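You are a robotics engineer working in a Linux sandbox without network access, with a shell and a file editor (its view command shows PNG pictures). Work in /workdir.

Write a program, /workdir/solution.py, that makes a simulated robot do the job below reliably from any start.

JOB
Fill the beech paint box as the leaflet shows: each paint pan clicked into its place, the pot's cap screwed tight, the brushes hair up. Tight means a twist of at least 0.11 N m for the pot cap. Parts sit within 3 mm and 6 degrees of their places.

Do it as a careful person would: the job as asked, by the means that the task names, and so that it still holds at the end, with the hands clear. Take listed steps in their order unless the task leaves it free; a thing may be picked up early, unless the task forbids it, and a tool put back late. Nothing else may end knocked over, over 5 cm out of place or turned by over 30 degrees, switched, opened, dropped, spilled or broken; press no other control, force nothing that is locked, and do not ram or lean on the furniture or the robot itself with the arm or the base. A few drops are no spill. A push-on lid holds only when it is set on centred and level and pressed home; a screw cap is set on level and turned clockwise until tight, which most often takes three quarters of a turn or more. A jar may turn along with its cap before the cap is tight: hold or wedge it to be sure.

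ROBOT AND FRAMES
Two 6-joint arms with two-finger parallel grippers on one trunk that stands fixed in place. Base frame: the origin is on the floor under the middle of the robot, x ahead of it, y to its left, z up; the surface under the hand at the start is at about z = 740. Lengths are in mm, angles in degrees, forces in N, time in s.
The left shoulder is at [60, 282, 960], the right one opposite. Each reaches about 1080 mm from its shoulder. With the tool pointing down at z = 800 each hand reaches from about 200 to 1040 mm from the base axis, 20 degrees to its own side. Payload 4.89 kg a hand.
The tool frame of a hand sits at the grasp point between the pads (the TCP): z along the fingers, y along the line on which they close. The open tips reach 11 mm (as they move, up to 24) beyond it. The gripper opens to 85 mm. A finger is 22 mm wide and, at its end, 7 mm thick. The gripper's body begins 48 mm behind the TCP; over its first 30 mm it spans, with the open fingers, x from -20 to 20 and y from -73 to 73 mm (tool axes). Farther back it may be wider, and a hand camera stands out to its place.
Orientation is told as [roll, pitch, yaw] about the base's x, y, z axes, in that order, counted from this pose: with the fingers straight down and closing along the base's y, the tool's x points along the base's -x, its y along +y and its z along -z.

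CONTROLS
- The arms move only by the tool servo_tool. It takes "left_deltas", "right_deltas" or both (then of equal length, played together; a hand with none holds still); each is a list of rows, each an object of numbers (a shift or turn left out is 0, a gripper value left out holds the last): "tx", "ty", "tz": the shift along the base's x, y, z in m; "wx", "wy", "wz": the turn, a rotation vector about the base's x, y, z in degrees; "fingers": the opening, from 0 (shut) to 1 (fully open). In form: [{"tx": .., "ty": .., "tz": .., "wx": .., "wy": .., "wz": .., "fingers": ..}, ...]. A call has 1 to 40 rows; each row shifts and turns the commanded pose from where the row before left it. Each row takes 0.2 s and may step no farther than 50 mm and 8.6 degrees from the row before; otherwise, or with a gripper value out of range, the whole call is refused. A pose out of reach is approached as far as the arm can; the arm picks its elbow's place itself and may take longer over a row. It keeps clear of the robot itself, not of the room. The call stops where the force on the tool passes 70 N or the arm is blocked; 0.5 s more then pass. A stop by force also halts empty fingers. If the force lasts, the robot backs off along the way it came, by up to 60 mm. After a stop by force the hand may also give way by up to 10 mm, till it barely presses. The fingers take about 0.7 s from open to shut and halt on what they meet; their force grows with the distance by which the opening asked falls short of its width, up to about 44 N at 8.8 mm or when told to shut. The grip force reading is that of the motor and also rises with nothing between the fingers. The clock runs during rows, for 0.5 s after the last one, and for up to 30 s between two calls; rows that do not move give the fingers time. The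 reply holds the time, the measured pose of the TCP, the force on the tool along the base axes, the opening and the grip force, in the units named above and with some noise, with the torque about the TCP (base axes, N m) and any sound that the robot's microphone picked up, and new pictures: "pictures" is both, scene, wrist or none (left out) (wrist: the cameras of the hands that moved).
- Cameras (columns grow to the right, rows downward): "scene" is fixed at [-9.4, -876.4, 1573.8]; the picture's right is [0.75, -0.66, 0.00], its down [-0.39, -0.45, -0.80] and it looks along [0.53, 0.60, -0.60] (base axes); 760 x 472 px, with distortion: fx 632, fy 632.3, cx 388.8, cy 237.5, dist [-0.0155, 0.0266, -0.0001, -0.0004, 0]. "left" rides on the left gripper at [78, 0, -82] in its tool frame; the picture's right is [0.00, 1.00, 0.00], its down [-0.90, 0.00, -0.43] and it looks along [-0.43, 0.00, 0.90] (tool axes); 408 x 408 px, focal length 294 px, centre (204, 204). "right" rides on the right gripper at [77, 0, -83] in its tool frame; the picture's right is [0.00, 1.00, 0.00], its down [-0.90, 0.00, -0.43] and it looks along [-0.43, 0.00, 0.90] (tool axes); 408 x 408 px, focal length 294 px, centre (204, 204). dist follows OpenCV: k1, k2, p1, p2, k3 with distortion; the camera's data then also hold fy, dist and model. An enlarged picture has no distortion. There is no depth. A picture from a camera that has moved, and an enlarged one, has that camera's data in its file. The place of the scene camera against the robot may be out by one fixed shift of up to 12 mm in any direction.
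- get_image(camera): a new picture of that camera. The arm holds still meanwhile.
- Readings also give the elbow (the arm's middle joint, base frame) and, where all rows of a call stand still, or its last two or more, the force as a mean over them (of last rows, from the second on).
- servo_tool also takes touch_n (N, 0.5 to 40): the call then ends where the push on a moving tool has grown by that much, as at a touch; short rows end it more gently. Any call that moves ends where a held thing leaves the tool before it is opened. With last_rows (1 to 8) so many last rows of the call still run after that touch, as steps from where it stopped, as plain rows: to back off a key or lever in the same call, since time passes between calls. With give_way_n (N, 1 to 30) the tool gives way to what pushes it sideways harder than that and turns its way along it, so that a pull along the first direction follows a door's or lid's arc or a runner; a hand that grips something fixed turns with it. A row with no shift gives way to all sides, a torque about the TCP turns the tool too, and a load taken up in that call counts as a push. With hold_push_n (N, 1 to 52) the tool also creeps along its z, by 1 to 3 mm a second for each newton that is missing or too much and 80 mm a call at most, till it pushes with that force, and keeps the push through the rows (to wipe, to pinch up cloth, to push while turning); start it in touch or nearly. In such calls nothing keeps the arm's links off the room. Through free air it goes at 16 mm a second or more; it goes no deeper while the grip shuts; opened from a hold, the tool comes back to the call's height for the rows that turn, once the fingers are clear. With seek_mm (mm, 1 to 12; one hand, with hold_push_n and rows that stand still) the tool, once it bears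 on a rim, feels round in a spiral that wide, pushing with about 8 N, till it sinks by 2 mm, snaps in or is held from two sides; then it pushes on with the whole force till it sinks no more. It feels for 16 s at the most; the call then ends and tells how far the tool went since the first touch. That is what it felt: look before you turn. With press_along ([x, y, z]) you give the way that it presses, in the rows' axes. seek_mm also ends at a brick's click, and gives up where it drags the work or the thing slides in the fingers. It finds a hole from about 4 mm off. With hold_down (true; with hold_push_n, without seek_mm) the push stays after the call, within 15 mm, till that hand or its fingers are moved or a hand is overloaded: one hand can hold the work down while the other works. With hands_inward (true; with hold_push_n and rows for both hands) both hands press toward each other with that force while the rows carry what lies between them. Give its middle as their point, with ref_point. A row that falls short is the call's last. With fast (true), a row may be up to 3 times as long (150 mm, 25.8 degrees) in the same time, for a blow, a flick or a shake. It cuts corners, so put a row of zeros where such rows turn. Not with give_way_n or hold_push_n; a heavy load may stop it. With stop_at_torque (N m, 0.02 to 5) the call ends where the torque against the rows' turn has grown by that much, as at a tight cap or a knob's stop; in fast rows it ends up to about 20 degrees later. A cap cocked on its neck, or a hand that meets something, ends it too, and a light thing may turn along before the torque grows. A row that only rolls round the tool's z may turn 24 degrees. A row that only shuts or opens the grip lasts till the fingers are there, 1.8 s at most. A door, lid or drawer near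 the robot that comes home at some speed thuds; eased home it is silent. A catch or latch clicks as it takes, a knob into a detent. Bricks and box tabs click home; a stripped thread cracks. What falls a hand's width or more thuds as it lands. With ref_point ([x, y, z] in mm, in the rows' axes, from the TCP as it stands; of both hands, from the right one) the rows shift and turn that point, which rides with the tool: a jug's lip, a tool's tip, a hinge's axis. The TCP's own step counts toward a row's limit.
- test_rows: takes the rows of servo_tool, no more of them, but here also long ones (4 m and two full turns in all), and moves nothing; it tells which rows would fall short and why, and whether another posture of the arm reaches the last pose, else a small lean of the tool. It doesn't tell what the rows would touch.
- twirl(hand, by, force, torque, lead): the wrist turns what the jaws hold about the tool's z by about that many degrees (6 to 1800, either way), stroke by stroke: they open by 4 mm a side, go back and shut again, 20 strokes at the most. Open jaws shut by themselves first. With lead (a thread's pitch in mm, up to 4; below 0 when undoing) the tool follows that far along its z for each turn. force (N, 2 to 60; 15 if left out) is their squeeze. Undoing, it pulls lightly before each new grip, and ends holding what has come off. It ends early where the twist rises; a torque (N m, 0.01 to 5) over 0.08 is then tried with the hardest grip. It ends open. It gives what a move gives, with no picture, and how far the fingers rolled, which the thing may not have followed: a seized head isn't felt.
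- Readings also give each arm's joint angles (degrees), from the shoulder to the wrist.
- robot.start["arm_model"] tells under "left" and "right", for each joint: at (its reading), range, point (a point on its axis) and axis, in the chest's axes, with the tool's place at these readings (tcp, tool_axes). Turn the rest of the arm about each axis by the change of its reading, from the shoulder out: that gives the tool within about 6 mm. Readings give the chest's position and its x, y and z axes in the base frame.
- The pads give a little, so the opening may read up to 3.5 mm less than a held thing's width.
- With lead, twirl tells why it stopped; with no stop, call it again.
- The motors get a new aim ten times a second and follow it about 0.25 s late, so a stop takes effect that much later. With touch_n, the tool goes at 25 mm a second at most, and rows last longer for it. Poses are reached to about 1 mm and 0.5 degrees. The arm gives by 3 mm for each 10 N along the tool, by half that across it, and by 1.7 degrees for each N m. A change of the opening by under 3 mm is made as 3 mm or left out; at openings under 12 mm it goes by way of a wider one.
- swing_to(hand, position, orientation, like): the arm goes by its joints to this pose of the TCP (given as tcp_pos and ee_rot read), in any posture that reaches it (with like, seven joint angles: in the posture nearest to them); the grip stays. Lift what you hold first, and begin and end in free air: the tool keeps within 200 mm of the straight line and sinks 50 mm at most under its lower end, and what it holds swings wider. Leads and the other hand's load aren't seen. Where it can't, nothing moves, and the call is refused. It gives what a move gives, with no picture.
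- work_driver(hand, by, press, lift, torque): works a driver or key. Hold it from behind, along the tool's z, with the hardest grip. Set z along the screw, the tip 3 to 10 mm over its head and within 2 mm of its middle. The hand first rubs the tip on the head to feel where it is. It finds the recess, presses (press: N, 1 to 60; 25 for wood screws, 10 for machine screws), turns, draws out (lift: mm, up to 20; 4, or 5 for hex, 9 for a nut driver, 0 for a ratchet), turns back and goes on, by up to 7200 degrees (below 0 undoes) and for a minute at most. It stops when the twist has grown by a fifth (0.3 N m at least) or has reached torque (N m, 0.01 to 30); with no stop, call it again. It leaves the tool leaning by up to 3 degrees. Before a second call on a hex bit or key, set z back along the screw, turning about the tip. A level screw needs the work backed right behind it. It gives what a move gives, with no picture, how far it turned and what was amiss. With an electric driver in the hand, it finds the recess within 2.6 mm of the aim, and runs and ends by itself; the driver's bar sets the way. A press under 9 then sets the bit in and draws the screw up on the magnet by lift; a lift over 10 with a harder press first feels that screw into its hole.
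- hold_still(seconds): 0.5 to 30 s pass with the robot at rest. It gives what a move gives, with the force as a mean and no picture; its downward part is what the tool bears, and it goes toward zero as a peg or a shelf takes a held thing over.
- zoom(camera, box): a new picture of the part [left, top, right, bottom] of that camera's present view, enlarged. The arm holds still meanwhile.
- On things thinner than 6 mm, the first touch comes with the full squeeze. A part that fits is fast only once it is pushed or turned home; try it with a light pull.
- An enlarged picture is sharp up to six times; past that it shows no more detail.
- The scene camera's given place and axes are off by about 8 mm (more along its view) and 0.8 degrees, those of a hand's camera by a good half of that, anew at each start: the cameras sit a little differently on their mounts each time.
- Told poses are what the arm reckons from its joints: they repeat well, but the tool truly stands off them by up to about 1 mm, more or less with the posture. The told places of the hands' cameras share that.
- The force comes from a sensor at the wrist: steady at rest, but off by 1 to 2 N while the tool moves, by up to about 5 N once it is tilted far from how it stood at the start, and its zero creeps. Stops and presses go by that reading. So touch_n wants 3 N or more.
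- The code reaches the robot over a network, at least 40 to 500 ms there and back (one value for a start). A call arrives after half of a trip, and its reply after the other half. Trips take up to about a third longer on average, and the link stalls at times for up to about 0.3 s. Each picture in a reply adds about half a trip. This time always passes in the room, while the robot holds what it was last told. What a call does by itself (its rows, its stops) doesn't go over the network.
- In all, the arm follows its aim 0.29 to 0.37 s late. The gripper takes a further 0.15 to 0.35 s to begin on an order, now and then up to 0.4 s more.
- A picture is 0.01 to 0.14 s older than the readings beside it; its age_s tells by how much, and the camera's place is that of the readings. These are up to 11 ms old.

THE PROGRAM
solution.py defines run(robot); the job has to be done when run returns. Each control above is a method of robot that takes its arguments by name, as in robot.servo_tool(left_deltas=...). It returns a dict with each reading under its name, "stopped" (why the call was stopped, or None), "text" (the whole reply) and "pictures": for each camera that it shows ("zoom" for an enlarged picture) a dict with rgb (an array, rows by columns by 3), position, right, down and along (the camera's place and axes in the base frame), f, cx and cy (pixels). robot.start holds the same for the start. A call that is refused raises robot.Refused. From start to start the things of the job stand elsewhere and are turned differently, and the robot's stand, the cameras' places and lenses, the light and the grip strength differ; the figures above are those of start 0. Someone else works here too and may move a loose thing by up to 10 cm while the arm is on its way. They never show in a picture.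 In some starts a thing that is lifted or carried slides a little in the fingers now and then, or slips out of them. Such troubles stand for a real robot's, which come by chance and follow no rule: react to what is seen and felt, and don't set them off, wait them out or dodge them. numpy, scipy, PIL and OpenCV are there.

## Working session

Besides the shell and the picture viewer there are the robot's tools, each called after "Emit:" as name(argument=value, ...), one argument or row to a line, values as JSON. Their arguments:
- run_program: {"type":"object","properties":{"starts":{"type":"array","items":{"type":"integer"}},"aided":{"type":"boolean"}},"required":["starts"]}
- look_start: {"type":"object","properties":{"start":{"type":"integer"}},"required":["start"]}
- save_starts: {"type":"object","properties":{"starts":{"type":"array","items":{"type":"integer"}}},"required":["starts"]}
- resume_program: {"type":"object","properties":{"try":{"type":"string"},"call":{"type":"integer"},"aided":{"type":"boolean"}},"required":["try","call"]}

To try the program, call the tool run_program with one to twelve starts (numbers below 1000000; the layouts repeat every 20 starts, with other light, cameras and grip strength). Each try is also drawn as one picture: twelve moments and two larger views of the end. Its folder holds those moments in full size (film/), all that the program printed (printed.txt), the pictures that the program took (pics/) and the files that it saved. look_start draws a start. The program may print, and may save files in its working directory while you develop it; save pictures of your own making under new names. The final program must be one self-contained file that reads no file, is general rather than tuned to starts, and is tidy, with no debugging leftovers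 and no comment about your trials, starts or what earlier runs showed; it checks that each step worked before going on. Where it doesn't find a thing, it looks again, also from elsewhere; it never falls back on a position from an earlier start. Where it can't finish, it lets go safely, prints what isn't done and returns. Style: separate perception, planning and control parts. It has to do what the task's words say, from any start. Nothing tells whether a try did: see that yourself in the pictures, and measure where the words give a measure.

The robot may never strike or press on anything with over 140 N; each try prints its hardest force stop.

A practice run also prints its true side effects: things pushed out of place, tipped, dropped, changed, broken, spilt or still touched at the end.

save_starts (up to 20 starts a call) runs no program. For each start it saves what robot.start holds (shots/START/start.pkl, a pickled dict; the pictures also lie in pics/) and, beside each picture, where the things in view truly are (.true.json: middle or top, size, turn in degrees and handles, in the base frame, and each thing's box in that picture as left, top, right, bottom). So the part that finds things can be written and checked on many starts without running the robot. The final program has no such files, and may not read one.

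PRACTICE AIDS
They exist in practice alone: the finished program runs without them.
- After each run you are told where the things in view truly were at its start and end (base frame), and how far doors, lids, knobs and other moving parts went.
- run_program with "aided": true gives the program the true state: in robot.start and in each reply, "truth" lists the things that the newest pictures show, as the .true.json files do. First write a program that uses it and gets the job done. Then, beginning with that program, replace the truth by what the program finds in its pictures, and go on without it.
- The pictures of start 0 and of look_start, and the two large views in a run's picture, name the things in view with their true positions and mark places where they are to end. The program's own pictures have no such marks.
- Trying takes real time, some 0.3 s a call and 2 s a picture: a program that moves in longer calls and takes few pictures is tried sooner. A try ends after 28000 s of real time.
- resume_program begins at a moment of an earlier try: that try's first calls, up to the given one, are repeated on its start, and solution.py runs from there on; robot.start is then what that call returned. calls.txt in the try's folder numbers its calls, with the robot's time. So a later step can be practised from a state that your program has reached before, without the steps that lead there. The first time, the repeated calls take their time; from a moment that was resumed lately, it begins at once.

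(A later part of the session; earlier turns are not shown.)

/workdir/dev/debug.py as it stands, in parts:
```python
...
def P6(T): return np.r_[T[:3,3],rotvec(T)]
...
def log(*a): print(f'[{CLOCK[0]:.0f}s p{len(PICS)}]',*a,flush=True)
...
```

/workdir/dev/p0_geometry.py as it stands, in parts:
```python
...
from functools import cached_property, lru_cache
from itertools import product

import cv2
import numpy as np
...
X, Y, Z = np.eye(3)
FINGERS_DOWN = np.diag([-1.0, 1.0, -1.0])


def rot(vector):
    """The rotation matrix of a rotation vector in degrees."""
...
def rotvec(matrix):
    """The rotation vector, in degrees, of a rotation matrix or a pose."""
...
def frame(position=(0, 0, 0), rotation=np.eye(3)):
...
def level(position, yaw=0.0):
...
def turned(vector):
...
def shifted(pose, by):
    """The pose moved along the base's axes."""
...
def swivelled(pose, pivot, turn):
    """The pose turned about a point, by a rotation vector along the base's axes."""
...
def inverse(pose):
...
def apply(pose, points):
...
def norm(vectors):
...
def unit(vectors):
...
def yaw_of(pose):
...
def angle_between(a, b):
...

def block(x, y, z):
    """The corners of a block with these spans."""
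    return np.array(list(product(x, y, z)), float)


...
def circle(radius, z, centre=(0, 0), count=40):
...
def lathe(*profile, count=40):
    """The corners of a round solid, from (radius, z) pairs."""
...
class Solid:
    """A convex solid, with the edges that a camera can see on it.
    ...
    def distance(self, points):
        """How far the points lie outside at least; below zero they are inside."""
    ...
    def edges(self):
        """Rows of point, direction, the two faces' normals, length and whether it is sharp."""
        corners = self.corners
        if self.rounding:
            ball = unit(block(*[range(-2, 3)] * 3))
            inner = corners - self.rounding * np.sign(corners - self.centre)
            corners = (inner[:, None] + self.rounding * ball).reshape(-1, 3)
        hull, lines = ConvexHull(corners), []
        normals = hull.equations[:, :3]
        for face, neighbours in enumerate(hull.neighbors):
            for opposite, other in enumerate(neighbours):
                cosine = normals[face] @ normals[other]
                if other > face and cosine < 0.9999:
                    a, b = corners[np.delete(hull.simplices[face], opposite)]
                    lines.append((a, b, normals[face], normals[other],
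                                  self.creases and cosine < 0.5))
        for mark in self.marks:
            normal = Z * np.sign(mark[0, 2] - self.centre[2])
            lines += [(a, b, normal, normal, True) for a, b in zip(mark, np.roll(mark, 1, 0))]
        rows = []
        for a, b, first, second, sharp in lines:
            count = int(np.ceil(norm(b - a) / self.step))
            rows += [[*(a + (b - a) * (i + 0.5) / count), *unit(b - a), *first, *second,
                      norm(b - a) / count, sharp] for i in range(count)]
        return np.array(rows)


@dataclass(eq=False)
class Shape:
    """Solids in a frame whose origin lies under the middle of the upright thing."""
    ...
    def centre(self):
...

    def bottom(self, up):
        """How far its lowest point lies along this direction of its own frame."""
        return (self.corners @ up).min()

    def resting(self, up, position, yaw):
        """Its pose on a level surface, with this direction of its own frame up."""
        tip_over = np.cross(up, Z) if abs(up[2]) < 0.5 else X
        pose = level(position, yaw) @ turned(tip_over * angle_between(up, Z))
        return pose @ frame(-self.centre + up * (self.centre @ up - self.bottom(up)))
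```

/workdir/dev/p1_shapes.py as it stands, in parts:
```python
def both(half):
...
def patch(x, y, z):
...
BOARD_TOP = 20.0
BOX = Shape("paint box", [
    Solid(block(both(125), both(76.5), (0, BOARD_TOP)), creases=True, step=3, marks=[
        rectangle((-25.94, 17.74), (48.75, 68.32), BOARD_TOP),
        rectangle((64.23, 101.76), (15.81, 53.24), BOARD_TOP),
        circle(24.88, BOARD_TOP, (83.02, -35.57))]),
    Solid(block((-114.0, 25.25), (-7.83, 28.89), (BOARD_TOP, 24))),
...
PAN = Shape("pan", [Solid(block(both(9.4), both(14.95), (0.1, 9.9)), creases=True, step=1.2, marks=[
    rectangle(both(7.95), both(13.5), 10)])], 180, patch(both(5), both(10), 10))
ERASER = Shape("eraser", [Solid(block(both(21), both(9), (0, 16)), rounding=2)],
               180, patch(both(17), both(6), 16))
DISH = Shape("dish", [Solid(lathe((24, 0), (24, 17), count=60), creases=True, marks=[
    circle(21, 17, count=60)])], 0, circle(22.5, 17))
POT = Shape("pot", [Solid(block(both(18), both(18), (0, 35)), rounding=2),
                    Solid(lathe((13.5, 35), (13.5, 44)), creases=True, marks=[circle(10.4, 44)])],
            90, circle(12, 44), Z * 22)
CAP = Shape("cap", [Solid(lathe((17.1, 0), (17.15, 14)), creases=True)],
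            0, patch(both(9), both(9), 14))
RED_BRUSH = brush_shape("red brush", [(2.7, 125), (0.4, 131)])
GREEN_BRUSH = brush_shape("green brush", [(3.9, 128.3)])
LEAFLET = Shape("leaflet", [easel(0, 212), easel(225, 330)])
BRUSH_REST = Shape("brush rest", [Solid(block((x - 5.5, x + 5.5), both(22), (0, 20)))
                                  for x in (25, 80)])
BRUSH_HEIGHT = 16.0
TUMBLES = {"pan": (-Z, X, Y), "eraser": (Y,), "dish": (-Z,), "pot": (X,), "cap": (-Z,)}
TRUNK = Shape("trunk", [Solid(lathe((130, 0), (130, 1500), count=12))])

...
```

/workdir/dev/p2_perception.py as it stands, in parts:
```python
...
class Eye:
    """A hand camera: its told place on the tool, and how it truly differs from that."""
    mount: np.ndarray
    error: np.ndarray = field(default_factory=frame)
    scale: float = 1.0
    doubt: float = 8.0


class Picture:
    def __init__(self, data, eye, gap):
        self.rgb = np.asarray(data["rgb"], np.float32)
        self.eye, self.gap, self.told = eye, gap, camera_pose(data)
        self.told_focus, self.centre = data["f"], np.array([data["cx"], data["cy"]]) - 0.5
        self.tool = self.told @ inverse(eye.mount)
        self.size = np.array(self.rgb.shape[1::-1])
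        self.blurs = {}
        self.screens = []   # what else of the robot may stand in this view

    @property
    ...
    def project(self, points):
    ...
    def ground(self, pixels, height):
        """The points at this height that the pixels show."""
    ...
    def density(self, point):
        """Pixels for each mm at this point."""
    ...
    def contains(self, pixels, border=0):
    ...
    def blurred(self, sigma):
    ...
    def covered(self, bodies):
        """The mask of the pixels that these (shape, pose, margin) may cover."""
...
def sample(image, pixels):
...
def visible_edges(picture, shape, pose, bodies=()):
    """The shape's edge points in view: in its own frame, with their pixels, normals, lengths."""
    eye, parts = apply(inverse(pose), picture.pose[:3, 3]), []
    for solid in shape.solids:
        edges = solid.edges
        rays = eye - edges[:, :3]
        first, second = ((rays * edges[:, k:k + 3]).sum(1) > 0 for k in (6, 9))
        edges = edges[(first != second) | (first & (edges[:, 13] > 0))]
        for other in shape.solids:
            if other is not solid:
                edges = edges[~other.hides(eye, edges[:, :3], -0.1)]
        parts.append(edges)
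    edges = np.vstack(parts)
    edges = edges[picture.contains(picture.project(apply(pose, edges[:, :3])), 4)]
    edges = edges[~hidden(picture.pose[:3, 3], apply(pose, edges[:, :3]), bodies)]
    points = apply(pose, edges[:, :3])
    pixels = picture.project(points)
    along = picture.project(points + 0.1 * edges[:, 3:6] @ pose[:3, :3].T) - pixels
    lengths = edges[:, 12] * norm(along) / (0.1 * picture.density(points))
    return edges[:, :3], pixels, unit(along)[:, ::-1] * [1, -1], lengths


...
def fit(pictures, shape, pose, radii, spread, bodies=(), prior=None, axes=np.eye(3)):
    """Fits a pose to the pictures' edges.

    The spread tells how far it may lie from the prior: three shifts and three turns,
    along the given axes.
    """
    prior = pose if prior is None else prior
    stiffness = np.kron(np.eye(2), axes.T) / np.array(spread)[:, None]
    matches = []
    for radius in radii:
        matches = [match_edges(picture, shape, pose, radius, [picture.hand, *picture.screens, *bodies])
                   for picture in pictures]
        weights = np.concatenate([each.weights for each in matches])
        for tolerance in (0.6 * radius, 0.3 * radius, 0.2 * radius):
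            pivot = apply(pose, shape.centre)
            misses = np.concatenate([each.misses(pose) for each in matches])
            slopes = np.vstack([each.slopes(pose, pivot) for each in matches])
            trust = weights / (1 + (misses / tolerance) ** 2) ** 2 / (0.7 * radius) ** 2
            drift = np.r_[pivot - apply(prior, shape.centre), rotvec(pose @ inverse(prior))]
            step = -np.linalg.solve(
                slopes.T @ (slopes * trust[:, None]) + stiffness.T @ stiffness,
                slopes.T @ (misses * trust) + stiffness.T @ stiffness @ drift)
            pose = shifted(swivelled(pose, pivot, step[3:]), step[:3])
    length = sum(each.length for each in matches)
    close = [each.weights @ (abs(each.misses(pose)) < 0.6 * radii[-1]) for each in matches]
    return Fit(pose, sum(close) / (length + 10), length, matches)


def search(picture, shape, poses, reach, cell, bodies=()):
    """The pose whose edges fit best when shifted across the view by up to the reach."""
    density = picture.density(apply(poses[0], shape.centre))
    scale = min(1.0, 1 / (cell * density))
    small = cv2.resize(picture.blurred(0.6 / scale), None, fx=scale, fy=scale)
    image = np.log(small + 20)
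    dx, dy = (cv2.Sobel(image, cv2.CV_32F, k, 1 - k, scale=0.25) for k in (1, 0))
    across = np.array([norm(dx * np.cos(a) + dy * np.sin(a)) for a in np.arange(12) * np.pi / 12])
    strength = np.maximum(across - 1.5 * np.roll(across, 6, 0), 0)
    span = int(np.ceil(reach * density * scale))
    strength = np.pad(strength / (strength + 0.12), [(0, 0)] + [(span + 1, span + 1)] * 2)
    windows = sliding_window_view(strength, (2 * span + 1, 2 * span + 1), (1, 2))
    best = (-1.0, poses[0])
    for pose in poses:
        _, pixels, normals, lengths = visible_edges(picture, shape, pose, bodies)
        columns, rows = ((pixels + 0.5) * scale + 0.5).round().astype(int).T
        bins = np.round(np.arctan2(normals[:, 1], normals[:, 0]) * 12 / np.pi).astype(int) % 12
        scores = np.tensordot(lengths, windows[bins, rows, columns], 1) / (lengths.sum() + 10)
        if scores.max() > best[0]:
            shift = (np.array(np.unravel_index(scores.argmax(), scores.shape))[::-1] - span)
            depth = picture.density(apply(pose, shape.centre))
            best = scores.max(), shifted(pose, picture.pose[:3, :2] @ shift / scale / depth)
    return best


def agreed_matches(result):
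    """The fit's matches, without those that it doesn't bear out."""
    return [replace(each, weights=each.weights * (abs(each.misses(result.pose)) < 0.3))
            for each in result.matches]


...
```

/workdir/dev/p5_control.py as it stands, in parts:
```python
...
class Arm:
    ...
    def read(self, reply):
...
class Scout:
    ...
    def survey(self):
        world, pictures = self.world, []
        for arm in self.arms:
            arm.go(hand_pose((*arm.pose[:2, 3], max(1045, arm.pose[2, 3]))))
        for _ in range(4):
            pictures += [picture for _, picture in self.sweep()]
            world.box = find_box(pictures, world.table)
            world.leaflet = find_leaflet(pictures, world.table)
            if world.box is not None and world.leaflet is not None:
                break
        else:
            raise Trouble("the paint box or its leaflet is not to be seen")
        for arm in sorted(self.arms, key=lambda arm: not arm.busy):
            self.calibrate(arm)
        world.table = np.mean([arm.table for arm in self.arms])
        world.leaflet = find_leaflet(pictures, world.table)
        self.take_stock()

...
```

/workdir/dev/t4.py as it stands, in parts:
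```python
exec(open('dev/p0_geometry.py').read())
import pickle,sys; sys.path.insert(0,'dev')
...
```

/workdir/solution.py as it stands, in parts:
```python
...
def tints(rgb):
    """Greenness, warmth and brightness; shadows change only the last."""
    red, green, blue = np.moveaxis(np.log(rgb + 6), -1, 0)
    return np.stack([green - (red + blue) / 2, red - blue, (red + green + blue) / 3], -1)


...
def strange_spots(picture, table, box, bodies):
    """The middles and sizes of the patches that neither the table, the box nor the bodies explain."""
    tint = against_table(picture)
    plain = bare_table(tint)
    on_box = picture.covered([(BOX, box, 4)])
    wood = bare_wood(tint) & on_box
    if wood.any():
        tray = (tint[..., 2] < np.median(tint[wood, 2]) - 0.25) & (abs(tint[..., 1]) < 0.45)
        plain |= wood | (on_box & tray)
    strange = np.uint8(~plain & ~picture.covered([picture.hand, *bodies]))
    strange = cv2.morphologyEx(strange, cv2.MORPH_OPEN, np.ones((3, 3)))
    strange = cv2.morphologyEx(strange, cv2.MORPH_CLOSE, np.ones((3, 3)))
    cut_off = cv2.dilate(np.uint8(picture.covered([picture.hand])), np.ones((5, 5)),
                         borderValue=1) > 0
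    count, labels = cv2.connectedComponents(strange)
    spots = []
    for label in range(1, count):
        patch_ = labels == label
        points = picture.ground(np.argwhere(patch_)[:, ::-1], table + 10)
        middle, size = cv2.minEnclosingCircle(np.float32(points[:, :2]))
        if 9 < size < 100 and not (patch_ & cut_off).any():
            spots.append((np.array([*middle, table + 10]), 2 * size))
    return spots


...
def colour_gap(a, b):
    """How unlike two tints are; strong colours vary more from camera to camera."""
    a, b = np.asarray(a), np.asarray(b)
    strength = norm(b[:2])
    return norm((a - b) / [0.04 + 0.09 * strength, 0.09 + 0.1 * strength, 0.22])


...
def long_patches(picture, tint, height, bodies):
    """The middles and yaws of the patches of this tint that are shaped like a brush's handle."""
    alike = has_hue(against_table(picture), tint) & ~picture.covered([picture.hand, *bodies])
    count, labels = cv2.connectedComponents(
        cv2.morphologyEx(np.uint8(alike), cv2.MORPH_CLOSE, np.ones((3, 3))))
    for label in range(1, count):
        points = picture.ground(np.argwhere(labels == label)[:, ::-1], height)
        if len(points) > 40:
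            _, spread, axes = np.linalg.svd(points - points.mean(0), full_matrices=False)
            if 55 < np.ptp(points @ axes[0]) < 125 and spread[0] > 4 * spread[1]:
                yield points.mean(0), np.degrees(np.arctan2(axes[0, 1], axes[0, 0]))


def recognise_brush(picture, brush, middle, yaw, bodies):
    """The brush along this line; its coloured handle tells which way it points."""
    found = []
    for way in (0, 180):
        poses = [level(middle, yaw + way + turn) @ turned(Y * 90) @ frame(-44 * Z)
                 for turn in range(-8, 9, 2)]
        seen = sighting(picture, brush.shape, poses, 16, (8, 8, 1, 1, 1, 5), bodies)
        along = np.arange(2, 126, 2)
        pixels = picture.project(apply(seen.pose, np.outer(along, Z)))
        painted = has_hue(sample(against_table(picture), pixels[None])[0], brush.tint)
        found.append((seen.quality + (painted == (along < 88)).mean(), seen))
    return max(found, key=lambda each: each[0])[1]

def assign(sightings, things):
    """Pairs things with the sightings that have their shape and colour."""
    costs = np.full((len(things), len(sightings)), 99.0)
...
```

View /workdir/viz/m.png

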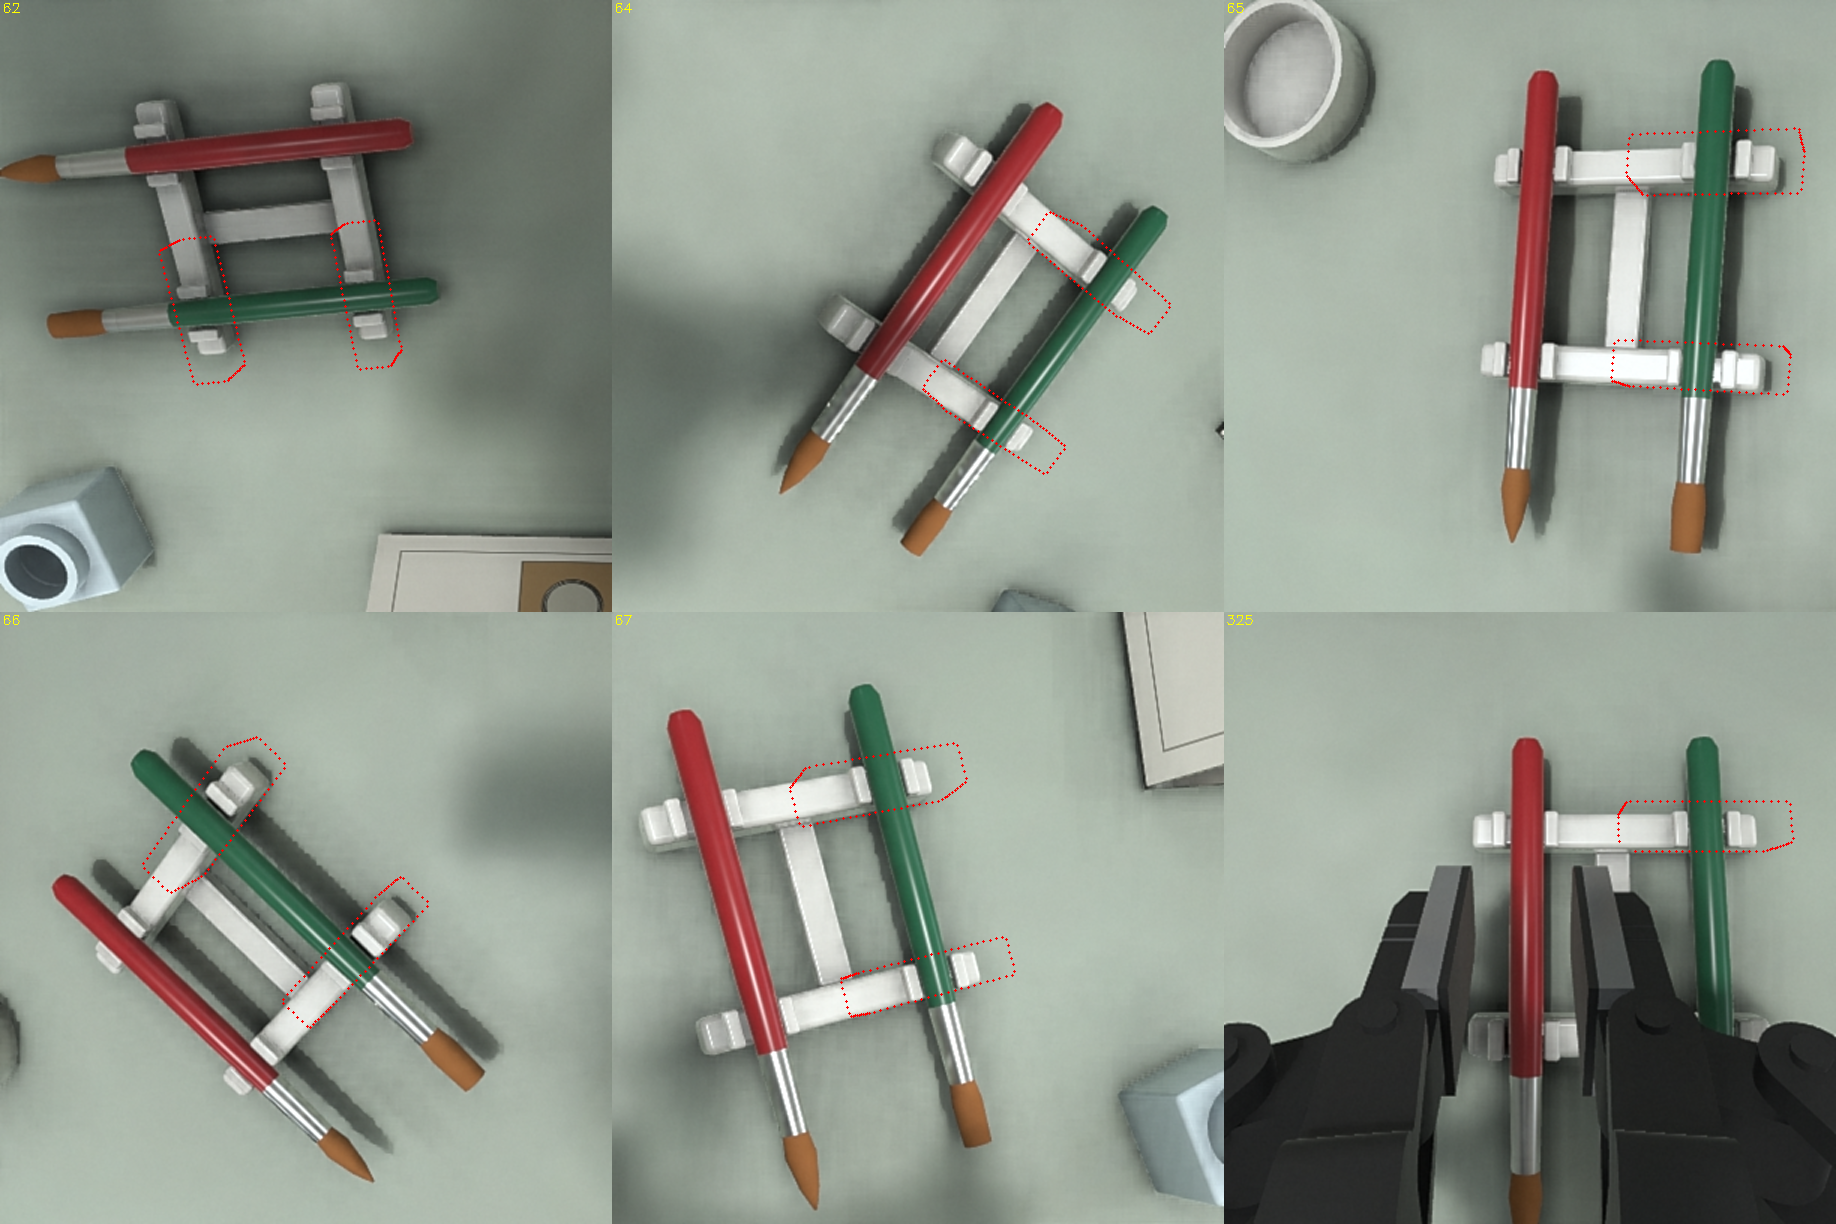

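```bash
cd /workdir; mkdir -p dev/old1; cp dev/p[0-9]_*.py dev/old1/; python3 - <<'E'
import re
def sub(path, a, b):
    s=open(path).read(); assert s.count(a)==1,(path,a,s.count(a)); open(path,'w').write(s.replace(a,b))
p='dev/p0_geometry.py'
sub(p,'''def block(x, y, z):''','''def tilt_of(pose):
    return angle_between(pose[:3, 2], Z)


def upward(pose):
    """The axis of a pose's own frame that points up most."""
    axis = np.argmax(abs(pose[2, :3]))
    return np.eye(3)[axis] * np.sign(pose[2, axis])


def block(x, y, z):''')
sub(p,'''    def bottom(self, up):''','''    def middle(self, pose):
        return apply(pose, self.centre)

    def lowest(self, pose):
        return apply(pose, self.corners)[:, 2].min()

    def bottom(self, up):''')
sub(p,'''        return pose @ frame(-self.centre + up * (self.centre @ up - self.bottom(up)))
''','''        return pose @ frame(-self.centre + up * (self.centre @ up - self.bottom(up)))

    def settled(self, pose):
        """The pose with a round thing's x turned up, and made level if it nearly is."""
        if not self.period:
            pose = pose @ turned(Z * np.degrees(np.arctan2(pose[2, 1], pose[2, 0])))
        up = pose[:3, :3] @ upward(pose)
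        lean = angle_between(up, Z)
        if np.radians(lean) * self.radius < 1.2:
            pose = swivelled(pose, self.middle(pose), unit(np.cross(up, Z)) * lean)
        return pose
''')
p='dev/p1_shapes.py'
sub(p,'''CAP = Shape("cap", [Solid(lathe((17.1, 0), (17.15, 14)), creases=True)],
            0, patch(both(9), both(9), 14))''','''CAP = Shape("cap", [Solid(lathe((17.1, 0), (17.1, 12.8), (16.1, 14)), creases=True, marks=[
    circle(16.7, 13.5), circle(14.6, 0)])], 0, patch(both(9), both(9), 14))''')
sub(p,'''TUMBLES = {"pan": (-Z, X, Y), "eraser": (Y,), "dish": (-Z,), "pot": (X,), "cap": (-Z,)}
''','''RESTING_UPS = {PAN: (Z, -Z, X, Y), ERASER: (Z, Y, X), DISH: (Z, -Z, X), POT: (Z, -Z, X),
               CAP: (Z, -Z, X), RED_BRUSH: (X,), GREEN_BRUSH: (X,)}
''')
s=open(p).read()
s=s[:s.index('@dataclass(eq=False)\nclass Thing')]+'''PAN_SHELL = (-0.05, 0.0, 0.1)


@dataclass(eq=False)
class Thing:
    name: str
    shape: Shape
    tint: tuple             # greenness, warmth and brightness against the table
    home: np.ndarray        # its pose in the frame of the box, or of its base
    depth: float            # how far above its home it meets the rim of its seat
    proud: float = 0.0      # how far above its home it stands until it is clicked or screwed in
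    base: "Thing" = None    # the thing that it goes on
    pose: np.ndarray = None
    fast: bool = False      # clicked in or screwed tight
    done: bool = False

    @property
    def entered(self):
        """Under this height above its home it is inside its seat."""
        return (self.proud + self.depth + 1) / 2


def things_in_order():
    """The leaflet's parts in the order of its steps."""
    paints = {"yellow": (0.47, 1.42, -0.22), "orange": (-0.04, 1.34, -0.38),
              "red": (-0.64, 1.09, -0.62), "pink": (-0.52, 0.33, -0.02),
              "purple": (-0.60, -0.32, -0.47), "blue": (-0.31, -0.99, -0.55),
              "teal": (0.35, -0.97, -0.38), "green": (0.53, 0.0, -0.64),
              "beige": (0.05, 0.63, -0.07), "brown": (-0.16, 0.61, -0.71),
              "grey": (-0.07, -0.11, -0.20), "black": (-0.07, -0.03, -0.95)}
    slots = [(-44.38 + 22.8 * (k - 2.5), y, 21) for y in (10.53, -44.55) for k in range(6)]
    pans = [Thing(name + " pan", PAN, tint, frame(slot), 3, 1.7)
            for (name, tint), slot in zip(paints.items(), slots)]
    pot = Thing("pot", POT, (-0.04, -0.11, 0.24), frame((83.0, 34.52, 8)), 12)
    return pans + [
        Thing("eraser", ERASER, (-0.29, 0.38, -0.03), frame((-4.1, 58.53, 15)), 5),
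        Thing("dish", DISH, (-0.05, 0.01, 0.21), frame((83.02, -35.57, 15)), 5),
        pot,
        Thing("cap", CAP, (-0.04, -0.68, -0.21), frame(35 * Z), 8.5, 5, pot),
        Thing("red brush", RED_BRUSH, (-0.55, 0.9, -0.65), frame((-103.16, 59.64, 20)), 26),
        Thing("green brush", GREEN_BRUSH, (0.35, -0.35, -0.7), frame((-60.16, 59.64, 20)), 26)]


@dataclass
class World:
    """What is known to stand on the table."""
    things: list
    table: float = 740.0
    box: np.ndarray = None
    leaflet: np.ndarray = None
    brush_rests: dict = field(default_factory=dict)

    def move_box(self, pose):
        for thing in self.things:
            if thing.done:
                thing.pose = pose @ inverse(self.box) @ thing.pose
        self.box = pose

    def home(self, thing, like=None):
        """The thing's place, turned about its z as like the given pose as may be."""
        home = (thing.base.pose if thing.base else self.box) @ thing.home
        if like is None:
            return home
        yaw, period = yaw_of(inverse(home) @ like), thing.shape.period
        return home @ turned(Z * (period * round(yaw / period) if period else yaw))

    def off_home(self, thing, pose):
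        """How far aside from its place this pose is, how far above it, and how far turned."""
        miss = inverse(self.home(thing, pose)) @ pose
        return norm(miss[:2, 3]), miss[2, 3], norm(rotvec(miss))

    def on_seat(self, thing, pose):
        """Whether this pose is the thing's place, but for the last press or turn."""
        aside, above, turn = self.off_home(thing, pose)
        return aside < 2.5 and turn < 6 and above < (thing.entered if thing.proud else 2.5)

    def parts(self, *without):
        return [(thing.shape, thing.pose, 1.0) for thing in self.things
                if thing.pose is not None and thing not in without]

    def fixtures(self):
        bodies = [(BOX, self.box, 0.0), (LEAFLET, self.leaflet, 8.0)]
        bodies += [(BRUSH_REST, pose, 0.5) for pose in self.brush_rests.values()]
        return [body for body in bodies if body[1] is not None]

    def obstacles(self, *without):
        return self.parts(*without) + self.fixtures() + [(TRUNK, frame(), 0.0)]

    def screens(self, thing):
        """What may hide the thing from a camera."""
        return self.parts(thing) + [(BOX, self.box, -0.5)]

    def distances(self, points, bodies, limit=30.0):
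        """How far each point lies from the table and the bodies, up to the limit."""
        least = np.minimum(points[:, 2] - self.table, limit)
        for shape, pose, margin in bodies:
            near = norm(points - shape.middle(pose)) < shape.radius + margin + least
            if near.any():
                local = apply(inverse(pose), points[near])
                for solid in shape.solids:
                    least[near] = np.minimum(least[near], solid.distance(local) - margin)
        return least

    def room(self, points, margins, bodies):
        """By how much, up to 30, the points keep more than their margins from everything."""
        return (self.distances(points, bodies, margins + 30) - margins).min()
'''
open(p,'w').write(s)

p='dev/p2_perception.py'
sub(p,'''    doubt: float = 8.0
''','''    doubt: float = 8.0      # how far off the hand may seem in its pictures
    table_tint: tuple = (0.07, 0.0, 4.9)
''')
sub(p,'''        self.screens = []   # what else of the robot may stand in this view
''','')
sub(p,'''[picture.hand, *picture.screens, *bodies])
                   for''','''[picture.hand, *bodies])
                   for''')
s=open(p).read()
a=s.index('def search('); b=s.index('def agreed_matches')
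s=s[:a]+'''class Clues:
    """Maps of a picture over which a shape can be slid by up to the reach.

    The first twelve show edges, by their direction; the given layers follow them.
    """

    def __init__(self, picture, point, cell, reach, layers=()):
        self.picture = picture
        self.scale = min(1.0, 1 / (cell * picture.density(point)))
        self.span = int(np.ceil(reach * picture.density(point) * self.scale))
        image = np.log(self.shrunk(picture.blurred(0.6 / self.scale)) + 20)
        dx, dy = (cv2.Sobel(image, cv2.CV_32F, k, 1 - k, scale=0.25) for k in (1, 0))
        across = np.array([norm(dx * np.cos(angle) + dy * np.sin(angle))
                           for angle in np.arange(12) * np.pi / 12])
        edges = np.maximum(across - 1.5 * np.roll(across, 6, 0), 0)
        maps = np.float32([*(edges / (edges + 0.12)), *map(self.shrunk, layers)])
        maps = np.pad(maps, [(0, 0)] + [(self.span + 1, self.span + 1)] * 2)
        self.windows = sliding_window_view(maps, (2 * self.span + 1,) * 2, (1, 2))

    def shrunk(self, image):
        return cv2.resize(image, None, fx=self.scale, fy=self.scale)

    def sums(self, layers, pixels, weights):
        """For each shift, the weighted sum of what the layers show at the shifted pixels."""
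        columns, rows = ((pixels + 0.5) * self.scale + 0.5).round().astype(int).T
        return np.tensordot(np.float32(weights), self.windows[layers, rows, columns], 1)

    def edge_scores(self, shape, pose, bodies=()):
        _, pixels, normals, lengths = visible_edges(self.picture, shape, pose, bodies)
        bins = np.round(np.arctan2(normals[:, 1], normals[:, 0]) * 12 / np.pi).astype(int) % 12
        return self.sums(bins, pixels, lengths / (lengths.sum() + 10))

    def layer_scores(self, layer, points):
        pixels = self.picture.project(points)
        pixels = pixels[self.picture.contains(pixels, 4)]
        return self.sums(12 + layer, pixels, np.full(len(pixels), 1 / len(points)))

    def shifts(self, point, places):
        """The rows and columns of the scores that take the point to these places."""
        moves = (self.picture.project(places) - self.picture.project(point)) * self.scale
        return tuple(np.clip(moves.round().astype(int) + self.span, 0, 2 * self.span).T[::-1])


def search(picture, shape, poses, reach, cell, bodies=()):
    """The score and the pose whose edges fit best when shifted across the view."""
    clues = Clues(picture, shape.middle(poses[0]), cell, reach)
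    scores, pose = max(((clues.edge_scores(shape, pose, [picture.hand, *bodies]), pose)
                        for pose in poses), key=lambda option: option[0].max())
    shift = np.array(np.unravel_index(scores.argmax(), scores.shape))[::-1] - clues.span
    shift = shift / clues.scale / picture.density(shape.middle(pose))
    return scores.max(), shifted(pose, picture.pose[:3, :2] @ shift)


'''+s[b:]
s=s.replace('apply(pose, shape.centre)','shape.middle(pose)').replace('apply(prior, shape.centre)','shape.middle(prior)')
open(p,'w').write(s)
E
cat > dev/p3_scene.py <<'E'


# ---- Colours -----------------------------------------------------------------------------

def tints(picture):
    """Greenness, warmth and brightness; shadows change only the last."""
    red, green, blue = np.moveaxis(np.log(picture.blurred(1.2) + 6), -1, 0)
    return np.stack([green - (red + blue) / 2, red - blue, (red + green + blue) / 3], -1)


def table_tint(picture):
    """The tint of the pale green table; where little of it shows, the one learnt before."""
    tint, table = tints(picture), np.array(picture.eye.table_tint)
    for greenness, warmth in ((0.04, 0.35), (0.025, 0.2)):
        alike = (abs(tint[..., :2] - table[:2]) < [greenness, warmth]).all(-1)
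        alike &= tint[..., 2] > np.log(55)
        if alike.mean() > 0.08:
            table = np.median(tint[alike], axis=0)
    return table


@lru_cache(16)
def against_table(picture):
    return np.float32(tints(picture) - table_tint(picture))


def bare_table(tint):
    return (abs(tint[..., 0]) < 0.03) & (abs(tint[..., 1]) < 0.2) & (tint[..., 2] > -1.2)


def bare_wood(tint):
    return (abs(tint[..., 0]) < 0.07) & (tint[..., 1] > 0.38) & (tint[..., 1] < 1.3)


def has_hue(seen, tint):
    seen, tint = seen[..., :2], np.array(tint[:2])
    return (unit(seen) @ unit(tint) > 0.94) & (norm(seen) > 0.45 * norm(tint))


def tints_at(picture, points):
    return sample(against_table(picture), picture.project(points)[None])[0]


def colour_of(picture, shape, pose):
    """The tint of the shape's face, against the table right around it."""
    around = np.vstack([circle(shape.radius + extra, 0) for extra in (8, 14)])
    ring = tints_at(picture, around + shape.middle(pose))
    ring = ring[bare_table(ring)]
    table = np.median(ring, axis=0) if len(ring) > 8 else np.zeros(3)
    return np.median(tints_at(picture, apply(pose, shape.face)), axis=0) - table


def colour_gap(seen, tint, shading=0.22):
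    """How unlike two tints are; strong colours vary more from camera to camera."""
    strength = norm(tint[:2])
    return norm((seen - np.array(tint)) / [0.04 + 0.09 * strength, 0.09 + 0.1 * strength, shading])


def likeness(seen, tint):
    """From 0 to 1, how well what is seen could be this tint, in light or shade."""
    return np.float32(1 / (1 + (colour_gap(seen, tint, 0.35) / 3) ** 4))


def coloured_points(picture, shape, pose):
    """Points that show the thing's colour, and whether that is the white of a pan's shell."""
    shell = shape is PAN and angle_between(pose[:3, 2], picture.pose[:3, 3] - pose[:3, 3]) > 70
    return apply(pose, shape.face - 5 * Z * shell), shell


def looks_like(picture, thing, pose):
    points, shell = coloured_points(picture, thing.shape, pose)
    return likeness(tints_at(picture, points), PAN_SHELL if shell else thing.tint).mean()


# ---- Finding the things as they were laid out --------------------------------------------

def match_from_above(pictures, probes, yaws, table, cell=4.0):
    """The score and the level pose at which most probes hit.

    A probe is a test on a picture's tints, points of one height that should pass it,
    and its weight.
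    """
    xs, ys = np.arange(200, 1150, cell), np.arange(-750, 750, cell)
    views = [(picture, against_table(picture), ~picture.covered([picture.hand]))
             for picture in pictures]
    maps, pad = [], int(300 / cell)
    for test, points, _ in probes:
        grid = np.stack(np.broadcast_arrays(xs[:, None], ys, table + points[0, 2]), -1)
        votes, seen = 0, 1e-3
        for picture, tint, clear in views:
            pixels = picture.project(grid)
            valid = picture.contains(pixels) * sample(np.float32(clear), pixels)
            votes = votes + valid * (2 * sample(np.float32(test(tint)), pixels) - 1)
            seen = seen + valid
        maps.append(np.pad(np.float32(votes / seen), pad))
    best = (-np.inf, None)
    for yaw in yaws:
        score = np.zeros((len(xs), len(ys)), np.float32)
        for votes, (_, points, weight) in zip(maps, probes):
            offsets = (points @ rot(Z * yaw).T / cell).round().astype(int) + pad
            score += sum(votes[i:i + len(xs), j:j + len(ys)] for i, j, _ in offsets) \
                * np.float32(weight / len(points))
        score = cv2.GaussianBlur(score, (0, 0), 1)
        if score.max() > best[0]:
            i, j = np.unravel_index(score.argmax(), score.shape)
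            best = score.max(), level([xs[i], ys[j], table], yaw)
    return best


def find_box(pictures, table):
    along, across = np.linspace(-120, 120, 13), np.linspace(-71, 71, 7)
    rim = np.vstack([block(along, both(71), [BOARD_TOP]), block(both(120), across, [BOARD_TOP]),
                     block((45, 115), across, [BOARD_TOP])])
    around = np.vstack([block(along, both(90), [10]), block(both(138), across, [10])])
    trays = block(np.linspace(-108, 19, 7), (-57, -32, -2, 23), [24])
    probes = [(bare_wood, rim, 0.5), (bare_table, around, 0.25),
              (lambda tint: ~bare_wood(tint) & ~bare_table(tint), trays, 0.25)]
    score, pose = match_from_above(pictures, probes, np.arange(0, 360, 5), table)
    log('find_box', round(score, 2), P6(pose))
    return pose if score > 0.45 else None


def find_leaflet(pictures, table):
    width = np.linspace(-195, 195, 14)
    probes = [(bare_table, block((-6, -14), width, [0]), 0.25),
              (bare_table, block([4], width, [6]), -0.25)]
    for rise in (20, 60, 100):
        probes.append((bare_table, block([rise * 0.51], (-204, -190, 190, 204), [rise]), -0.08))
        probes.append((bare_table, block([rise * 0.51], (-230, -216, 216, 230), [rise]), 0.08))
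    score, pose = match_from_above(pictures, probes, np.arange(-40, 41, 1.5), table)
    log('find_leaflet', round(score, 2), P6(pose))
    return pose if score > 0.5 else None


def strange_spots(picture, table, bodies):
    """The middles and sizes of the patches on the table that the bodies don't explain."""
    plain = bare_table(against_table(picture))
    known = picture.covered(bodies)
    hand = picture.covered([picture.hand])
    strange = np.uint8(~plain & ~known & ~hand)
    strange = cv2.morphologyEx(strange, cv2.MORPH_OPEN, np.ones((3, 3)))
    strange = cv2.morphologyEx(strange, cv2.MORPH_CLOSE, np.ones((3, 3)))
    cut_off = cv2.dilate(np.uint8(hand), np.ones((5, 5)), borderValue=1) > 0
    count, labels = cv2.connectedComponents(strange)
    for label in range(1, count):
        spot = labels == label
        points = picture.ground(np.argwhere(spot)[:, ::-1], table + 10)
        middle, radius = cv2.minEnclosingCircle(np.float32(points[:, :2]))
        if 9 < radius < 100 and not (spot & cut_off).any():
            yield np.array([*middle, table + 10]), 2 * radius


@dataclass
class Sighting:
    shape: Shape
    pose: np.ndarray
    quality: float
    tint: np.ndarray


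def sighting(picture, shape, poses, reach, spread, bodies=(), cell=0.7):
    """Looks for the shape at the height of these poses, give or take the reach."""
    score, pose = search(picture, shape, poses, reach, cell, bodies)
    middle, height = shape.middle(pose), shape.middle(poses[0])[2]
    pose = shifted(pose, picture.ground(picture.project(middle), height) - middle)
    result = fit([picture], shape, pose, cell * np.array([2, 1.4, 1]), spread, bodies)
    return Sighting(shape, result.pose, (score + result.support) / 2,
                    colour_of(picture, shape, result.pose))


def recognise(picture, spot, shapes, table):
    """What may stand upright at the spot; the shape that fits best comes first."""
    found = []
    for shape in shapes:
        place = picture.ground(picture.project(spot), table + shape.centre[2])
        poses = [level((*place[:2], table), yaw) for yaw in range(0, shape.period or 1, 6)]
        found.append(sighting(picture, shape, poses, 13, (8, 8, 1, 0.3, 0.3, 8)))
    return sorted(found, key=lambda each: -each.quality)


def long_patches(picture, tint, height, bodies):
    """The middles and yaws of the patches of this tint that are shaped like a brush's handle."""
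    alike = has_hue(against_table(picture), tint) & ~picture.covered([picture.hand, *bodies])
    count, labels = cv2.connectedComponents(
        cv2.morphologyEx(np.uint8(alike), cv2.MORPH_CLOSE, np.ones((3, 3))))
    for label in range(1, count):
        points = picture.ground(np.argwhere(labels == label)[:, ::-1], height)
        if len(points) > 40:
            _, spread, axes = np.linalg.svd(points - points.mean(0), full_matrices=False)
            if 55 < np.ptp(points @ axes[0]) < 125 and spread[0] > 4 * spread[1]:
                yield points.mean(0), np.degrees(np.arctan2(axes[0, 1], axes[0, 0]))


def recognise_brush(picture, brush, middle, yaw):
    """The brush along this line; its coloured handle tells which way it points."""
    found = []
    for way in (0, 180):
        poses = [level(middle, yaw + way + turn) @ turned(Y * 90) @ frame(-44 * Z)
                 for turn in range(-8, 9, 2)]
        seen = sighting(picture, brush.shape, poses, 16, (8, 8, 1, 1, 1, 5))
        along = np.arange(2, 126, 2)
        painted = has_hue(tints_at(picture, apply(seen.pose, np.outer(along, Z))), brush.tint)
        found.append((seen.quality + (painted == (along < 88)).mean(), seen))
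    return max(found, key=lambda each: each[0])[1]


def assign(sightings, things):
    """Pairs things with the sightings that have their shape and colour."""
    costs = np.full((len(things), len(sightings)), 4.0)
    for (i, thing), (j, seen) in product(enumerate(things), enumerate(sightings)):
        if seen.shape is thing.shape:
            costs[i, j] = min(colour_gap(seen.tint, thing.tint), 4)
    return [(things[i], sightings[j])
            for i, j in zip(*linear_sum_assignment(costs)) if costs[i, j] < 4]


# ---- Finding a thing that may lie anyhow, in pictures from several sides -----------------

def judge(pictures, world, thing, pose, radii):
    """Fits the pose freely; gives it with the length of edges that speak for it, less against."""
    result = fit(pictures, thing.shape, pose, radii, (4, 4, 4, 8, 8, 8), world.screens(thing))
    colour = np.median([looks_like(picture, thing, result.pose) for picture in pictures])
    log('  judge', thing.name, 'support', round(result.support, 2), 'length', round(result.length), 'colour', round(colour, 2), thing.shape.middle(result.pose), 'up', result.pose[2, :3])
    return result.length * (result.support - 0.45) * (colour > 0.4), result.pose


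class Locator:
    """Tries a thing in all the poses in which it may have come to rest."""

    def __init__(self, pictures, world, thing, middle, cell):
        self.pictures, self.world, self.thing, self.cell = pictures, world, thing, cell
        self.clues = [Clues(picture, middle, cell, 48, [
            likeness(against_table(picture), tint) for tint in (thing.tint, PAN_SHELL)])
            for picture in pictures]

    def placer(self, middle, reach, rise):
        """A function that gives the score and the pose of a rotation's best place near the middle."""
        world, shape = self.world, self.thing.shape
        across = np.arange(-reach, reach, self.cell)
        places = middle + np.stack(np.meshgrid(
            across, across, np.arange(-rise, rise, 1.5 * self.cell)), -1).reshape(-1, 3)
        clear = world.distances(places, world.parts(self.thing))
        clear = np.where(clear < 2, -9, np.minimum(clear, world.distances(places, world.fixtures())))
        places, clear = places[clear > -1], clear[clear > -1]
        shifts = [clues.shifts(middle, places) for clues in self.clues]

        def place(rotation):
            pose = frame(middle, rotation) @ frame(-shape.centre)
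            under = middle[2] - shape.lowest(pose)
            scores = np.zeros(len(places), np.float32)
            for clues, shift in zip(self.clues, shifts):
                points, shell = coloured_points(clues.picture, shape, pose)
                scores += (clues.edge_scores(shape, pose)
                           + 0.4 * clues.layer_scores(int(shell), points))[shift]
            scores *= (places[:, 2] - under > world.table - 2) & (clear < under + 14)
            if not scores.any():
                return 0.0, pose
            return scores.max(), shifted(pose, places[scores.argmax()] - middle)

        return place

    def guesses(self, middle, reach):
        """The likeliest level poses within the reach."""
        shape, found = self.thing.shape, []
        step = min(8.0, np.degrees(4 / shape.radius))
        offsets = np.arange(-(reach // 50), reach // 50 + 1) * 50
        for tile in block(offsets, offsets, [0]):
            if norm(tile) <= reach + 10:
                place = self.placer(np.array([*(middle + tile)[:2], self.world.table + 28]), 25, 26)
                for up in RESTING_UPS[shape]:
                    yaws = np.arange(0, (shape.period or 1) if up[2] else 360, step)
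                    found.append(max((place(shape.resting(up, (0, 0, 0), yaw)[:3, :3])
                                      for yaw in yaws), key=first))
        return [pose for _, pose in sorted(found, key=first)[-8:]]

    def tilted(self, pose):
        """The best pose near this one, however it may be propped up."""
        place = self.placer(self.thing.shape.middle(pose), 9, 12)
        for turns in (block(range(-36, 37, 12), range(-36, 37, 12), [0]),
                      block(*[(-6, 0, 6)] * 3), block(*[(-3, 0, 3)] * 3)):
            _, pose = max((place(rot(turn) @ pose[:3, :3]) for turn in turns), key=first)
        return pose


def locate(pictures, world, thing, middle, reach):
    """The thing's pose, if the pictures show it within the reach of the point; else None."""
    cell = max(0.7, 1.8 / pictures[0].density(middle))
    locator = Locator(pictures, world, thing, middle, cell)
    poses = locator.guesses(middle, reach)
    poses += [locator.tilted(pose) for pose in poses] + [world.home(thing)]
    evidence, pose = max((judge(pictures, world, thing, pose, cell * np.array([2.5, 1.7, 1.2, 0.8]))
                          for pose in poses), key=first)
    log('locate', thing.name, 'evidence', round(evidence), thing.shape.middle(pose), 'up', pose[2, :3])
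    return thing.shape.settled(pose) if evidence > 10 else None
E
python3 - <<'E'
p='/workdir/dev/p0_geometry.py'
s=open(p).read()
s=s.replace('''from itertools import product
''','''from itertools import product
from operator import itemgetter
''').replace('''FINGERS_DOWN = np.diag([-1.0, 1.0, -1.0])
''','''FINGERS_DOWN = np.diag([-1.0, 1.0, -1.0])
first = itemgetter(0)
''')
s=s.replace("for a, b, first, second, sharp in lines:","for a, b, face, other, sharp in lines:").replace("*unit(b - a), *first, *second,","*unit(b - a), *face, *other,")
open(p,'w').write(s)
p='/workdir/dev/p2_perception.py'
s=open(p).read()
s=s.replace('''        first, second = ((rays * edges[:, k:k + 3]).sum(1) > 0 for k in (6, 9))
        edges = edges[(first != second) | (first & (edges[:, 13] > 0))]''','''        facing = [(rays * edges[:, k:k + 3]).sum(1) > 0 for k in (6, 9)]
        edges = edges[(facing[0] != facing[1]) | (facing[0] & (edges[:, 13] > 0))]''')
open(p,'w').write(s)
E
cat dev/t11.py
```

```text
exec(open('dev/lib.py').read())
class A:
    def __init__(s,st,side):
        s.side=side; s.kinematics=Kinematics(st,side); s.joints=s.kinematics.solve(parking_pose(side)); s.busy=False; s.eye=Eye(told_mount(st,side)); s.pose=parking_pose(side)
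LF={0:(892,-30,.5),1:(824,-186,.5),2:(756,-30,2),3:(732,30,-4),4:(752,-14,-1),5:(752,-34,-1),6:(748,138,.5),7:(748,114,2),8:(748,-174,-1),9:(848,94,.5)}
for s in eval(sys.argv[1]):
    st=load_start(s); tr=truths(s); arms=[A(st,'left'),A(st,'right')]
    w=World(things_in_order()); b=tr['beech paint box']; w.box=level([*b['centre'][:2],740],b['yaw']); w.leaflet=level([*LF[s][:2],740],LF[s][2])
    for t in w.things:
        n={'eraser':'block eraser','dish':'mixing dish','pot':'square water pot','cap':'pot cap'}.get(t.name,t.name.replace(' pan',' paint pan').replace(' brush',' paintbrush'))
        if n not in tr: continue
        d=tr[n]
        if 'brush' in n:
            yaw=(d['yaw']+90)%180-90-90
            t.pose=t.shape.resting(-X,[*d['centre'][:2],751.5],yaw)
            w.brush_rests[n]=level([*t.pose[:2,3],740],yaw)
        else: t.pose=level([*d['centre'][:2],740],d['yaw'])
    out=[]
    for t in w.things:
        if t.pose is None: continue
        for k in range(3):
            t0=time.time(); m=plan_transfer(w,arms,t); t1=time.time()
            if m is None: out.append(f'{t.name}:NONE'); break
            a=m.arm; p0=shifted(t.pose@m.hold,Z*HOVER); p1=shifted(m.goal@m.hold,Z*(t.rim-t.home[2,3]+15 if m.home else 30))
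            pa=plan_path(w,a.kinematics,a.pose,a.joints,p0,m.opening,w.obstacles())
            pb=plan_path(w,a.kinematics,p0,a.kinematics.solve(p0),p1,m.width,w.obstacles(t),apply(inverse(m.hold),t.shape.corners))
            lean=angle_between(p0[:3,2],-Z)
            out.append(f"{t.name.split()[0]}:{a.side[0]}{'' if m.home else '*'} w{m.width:.0f} l{lean:.0f} p{pa and len(pa)},{pb and len(pb)} t{t1-t0:.1f}+{time.time()-t1:.1f}")
            for o in arms:
                o.busy=o is a; o.pose=shifted(p1,Z*30) if o is a else parking_pose(o.side); o.joints=o.kinematics.solve(o.pose)
            t.pose=m.goal
            if m.home: t.done=True; break
    print(s,' | '.join(out)); t0=time.time(); print([len(varied_viewpoints(w,a,w.box[:3,3]+20*Z,5)) for a in arms],time.time()-t0)
```

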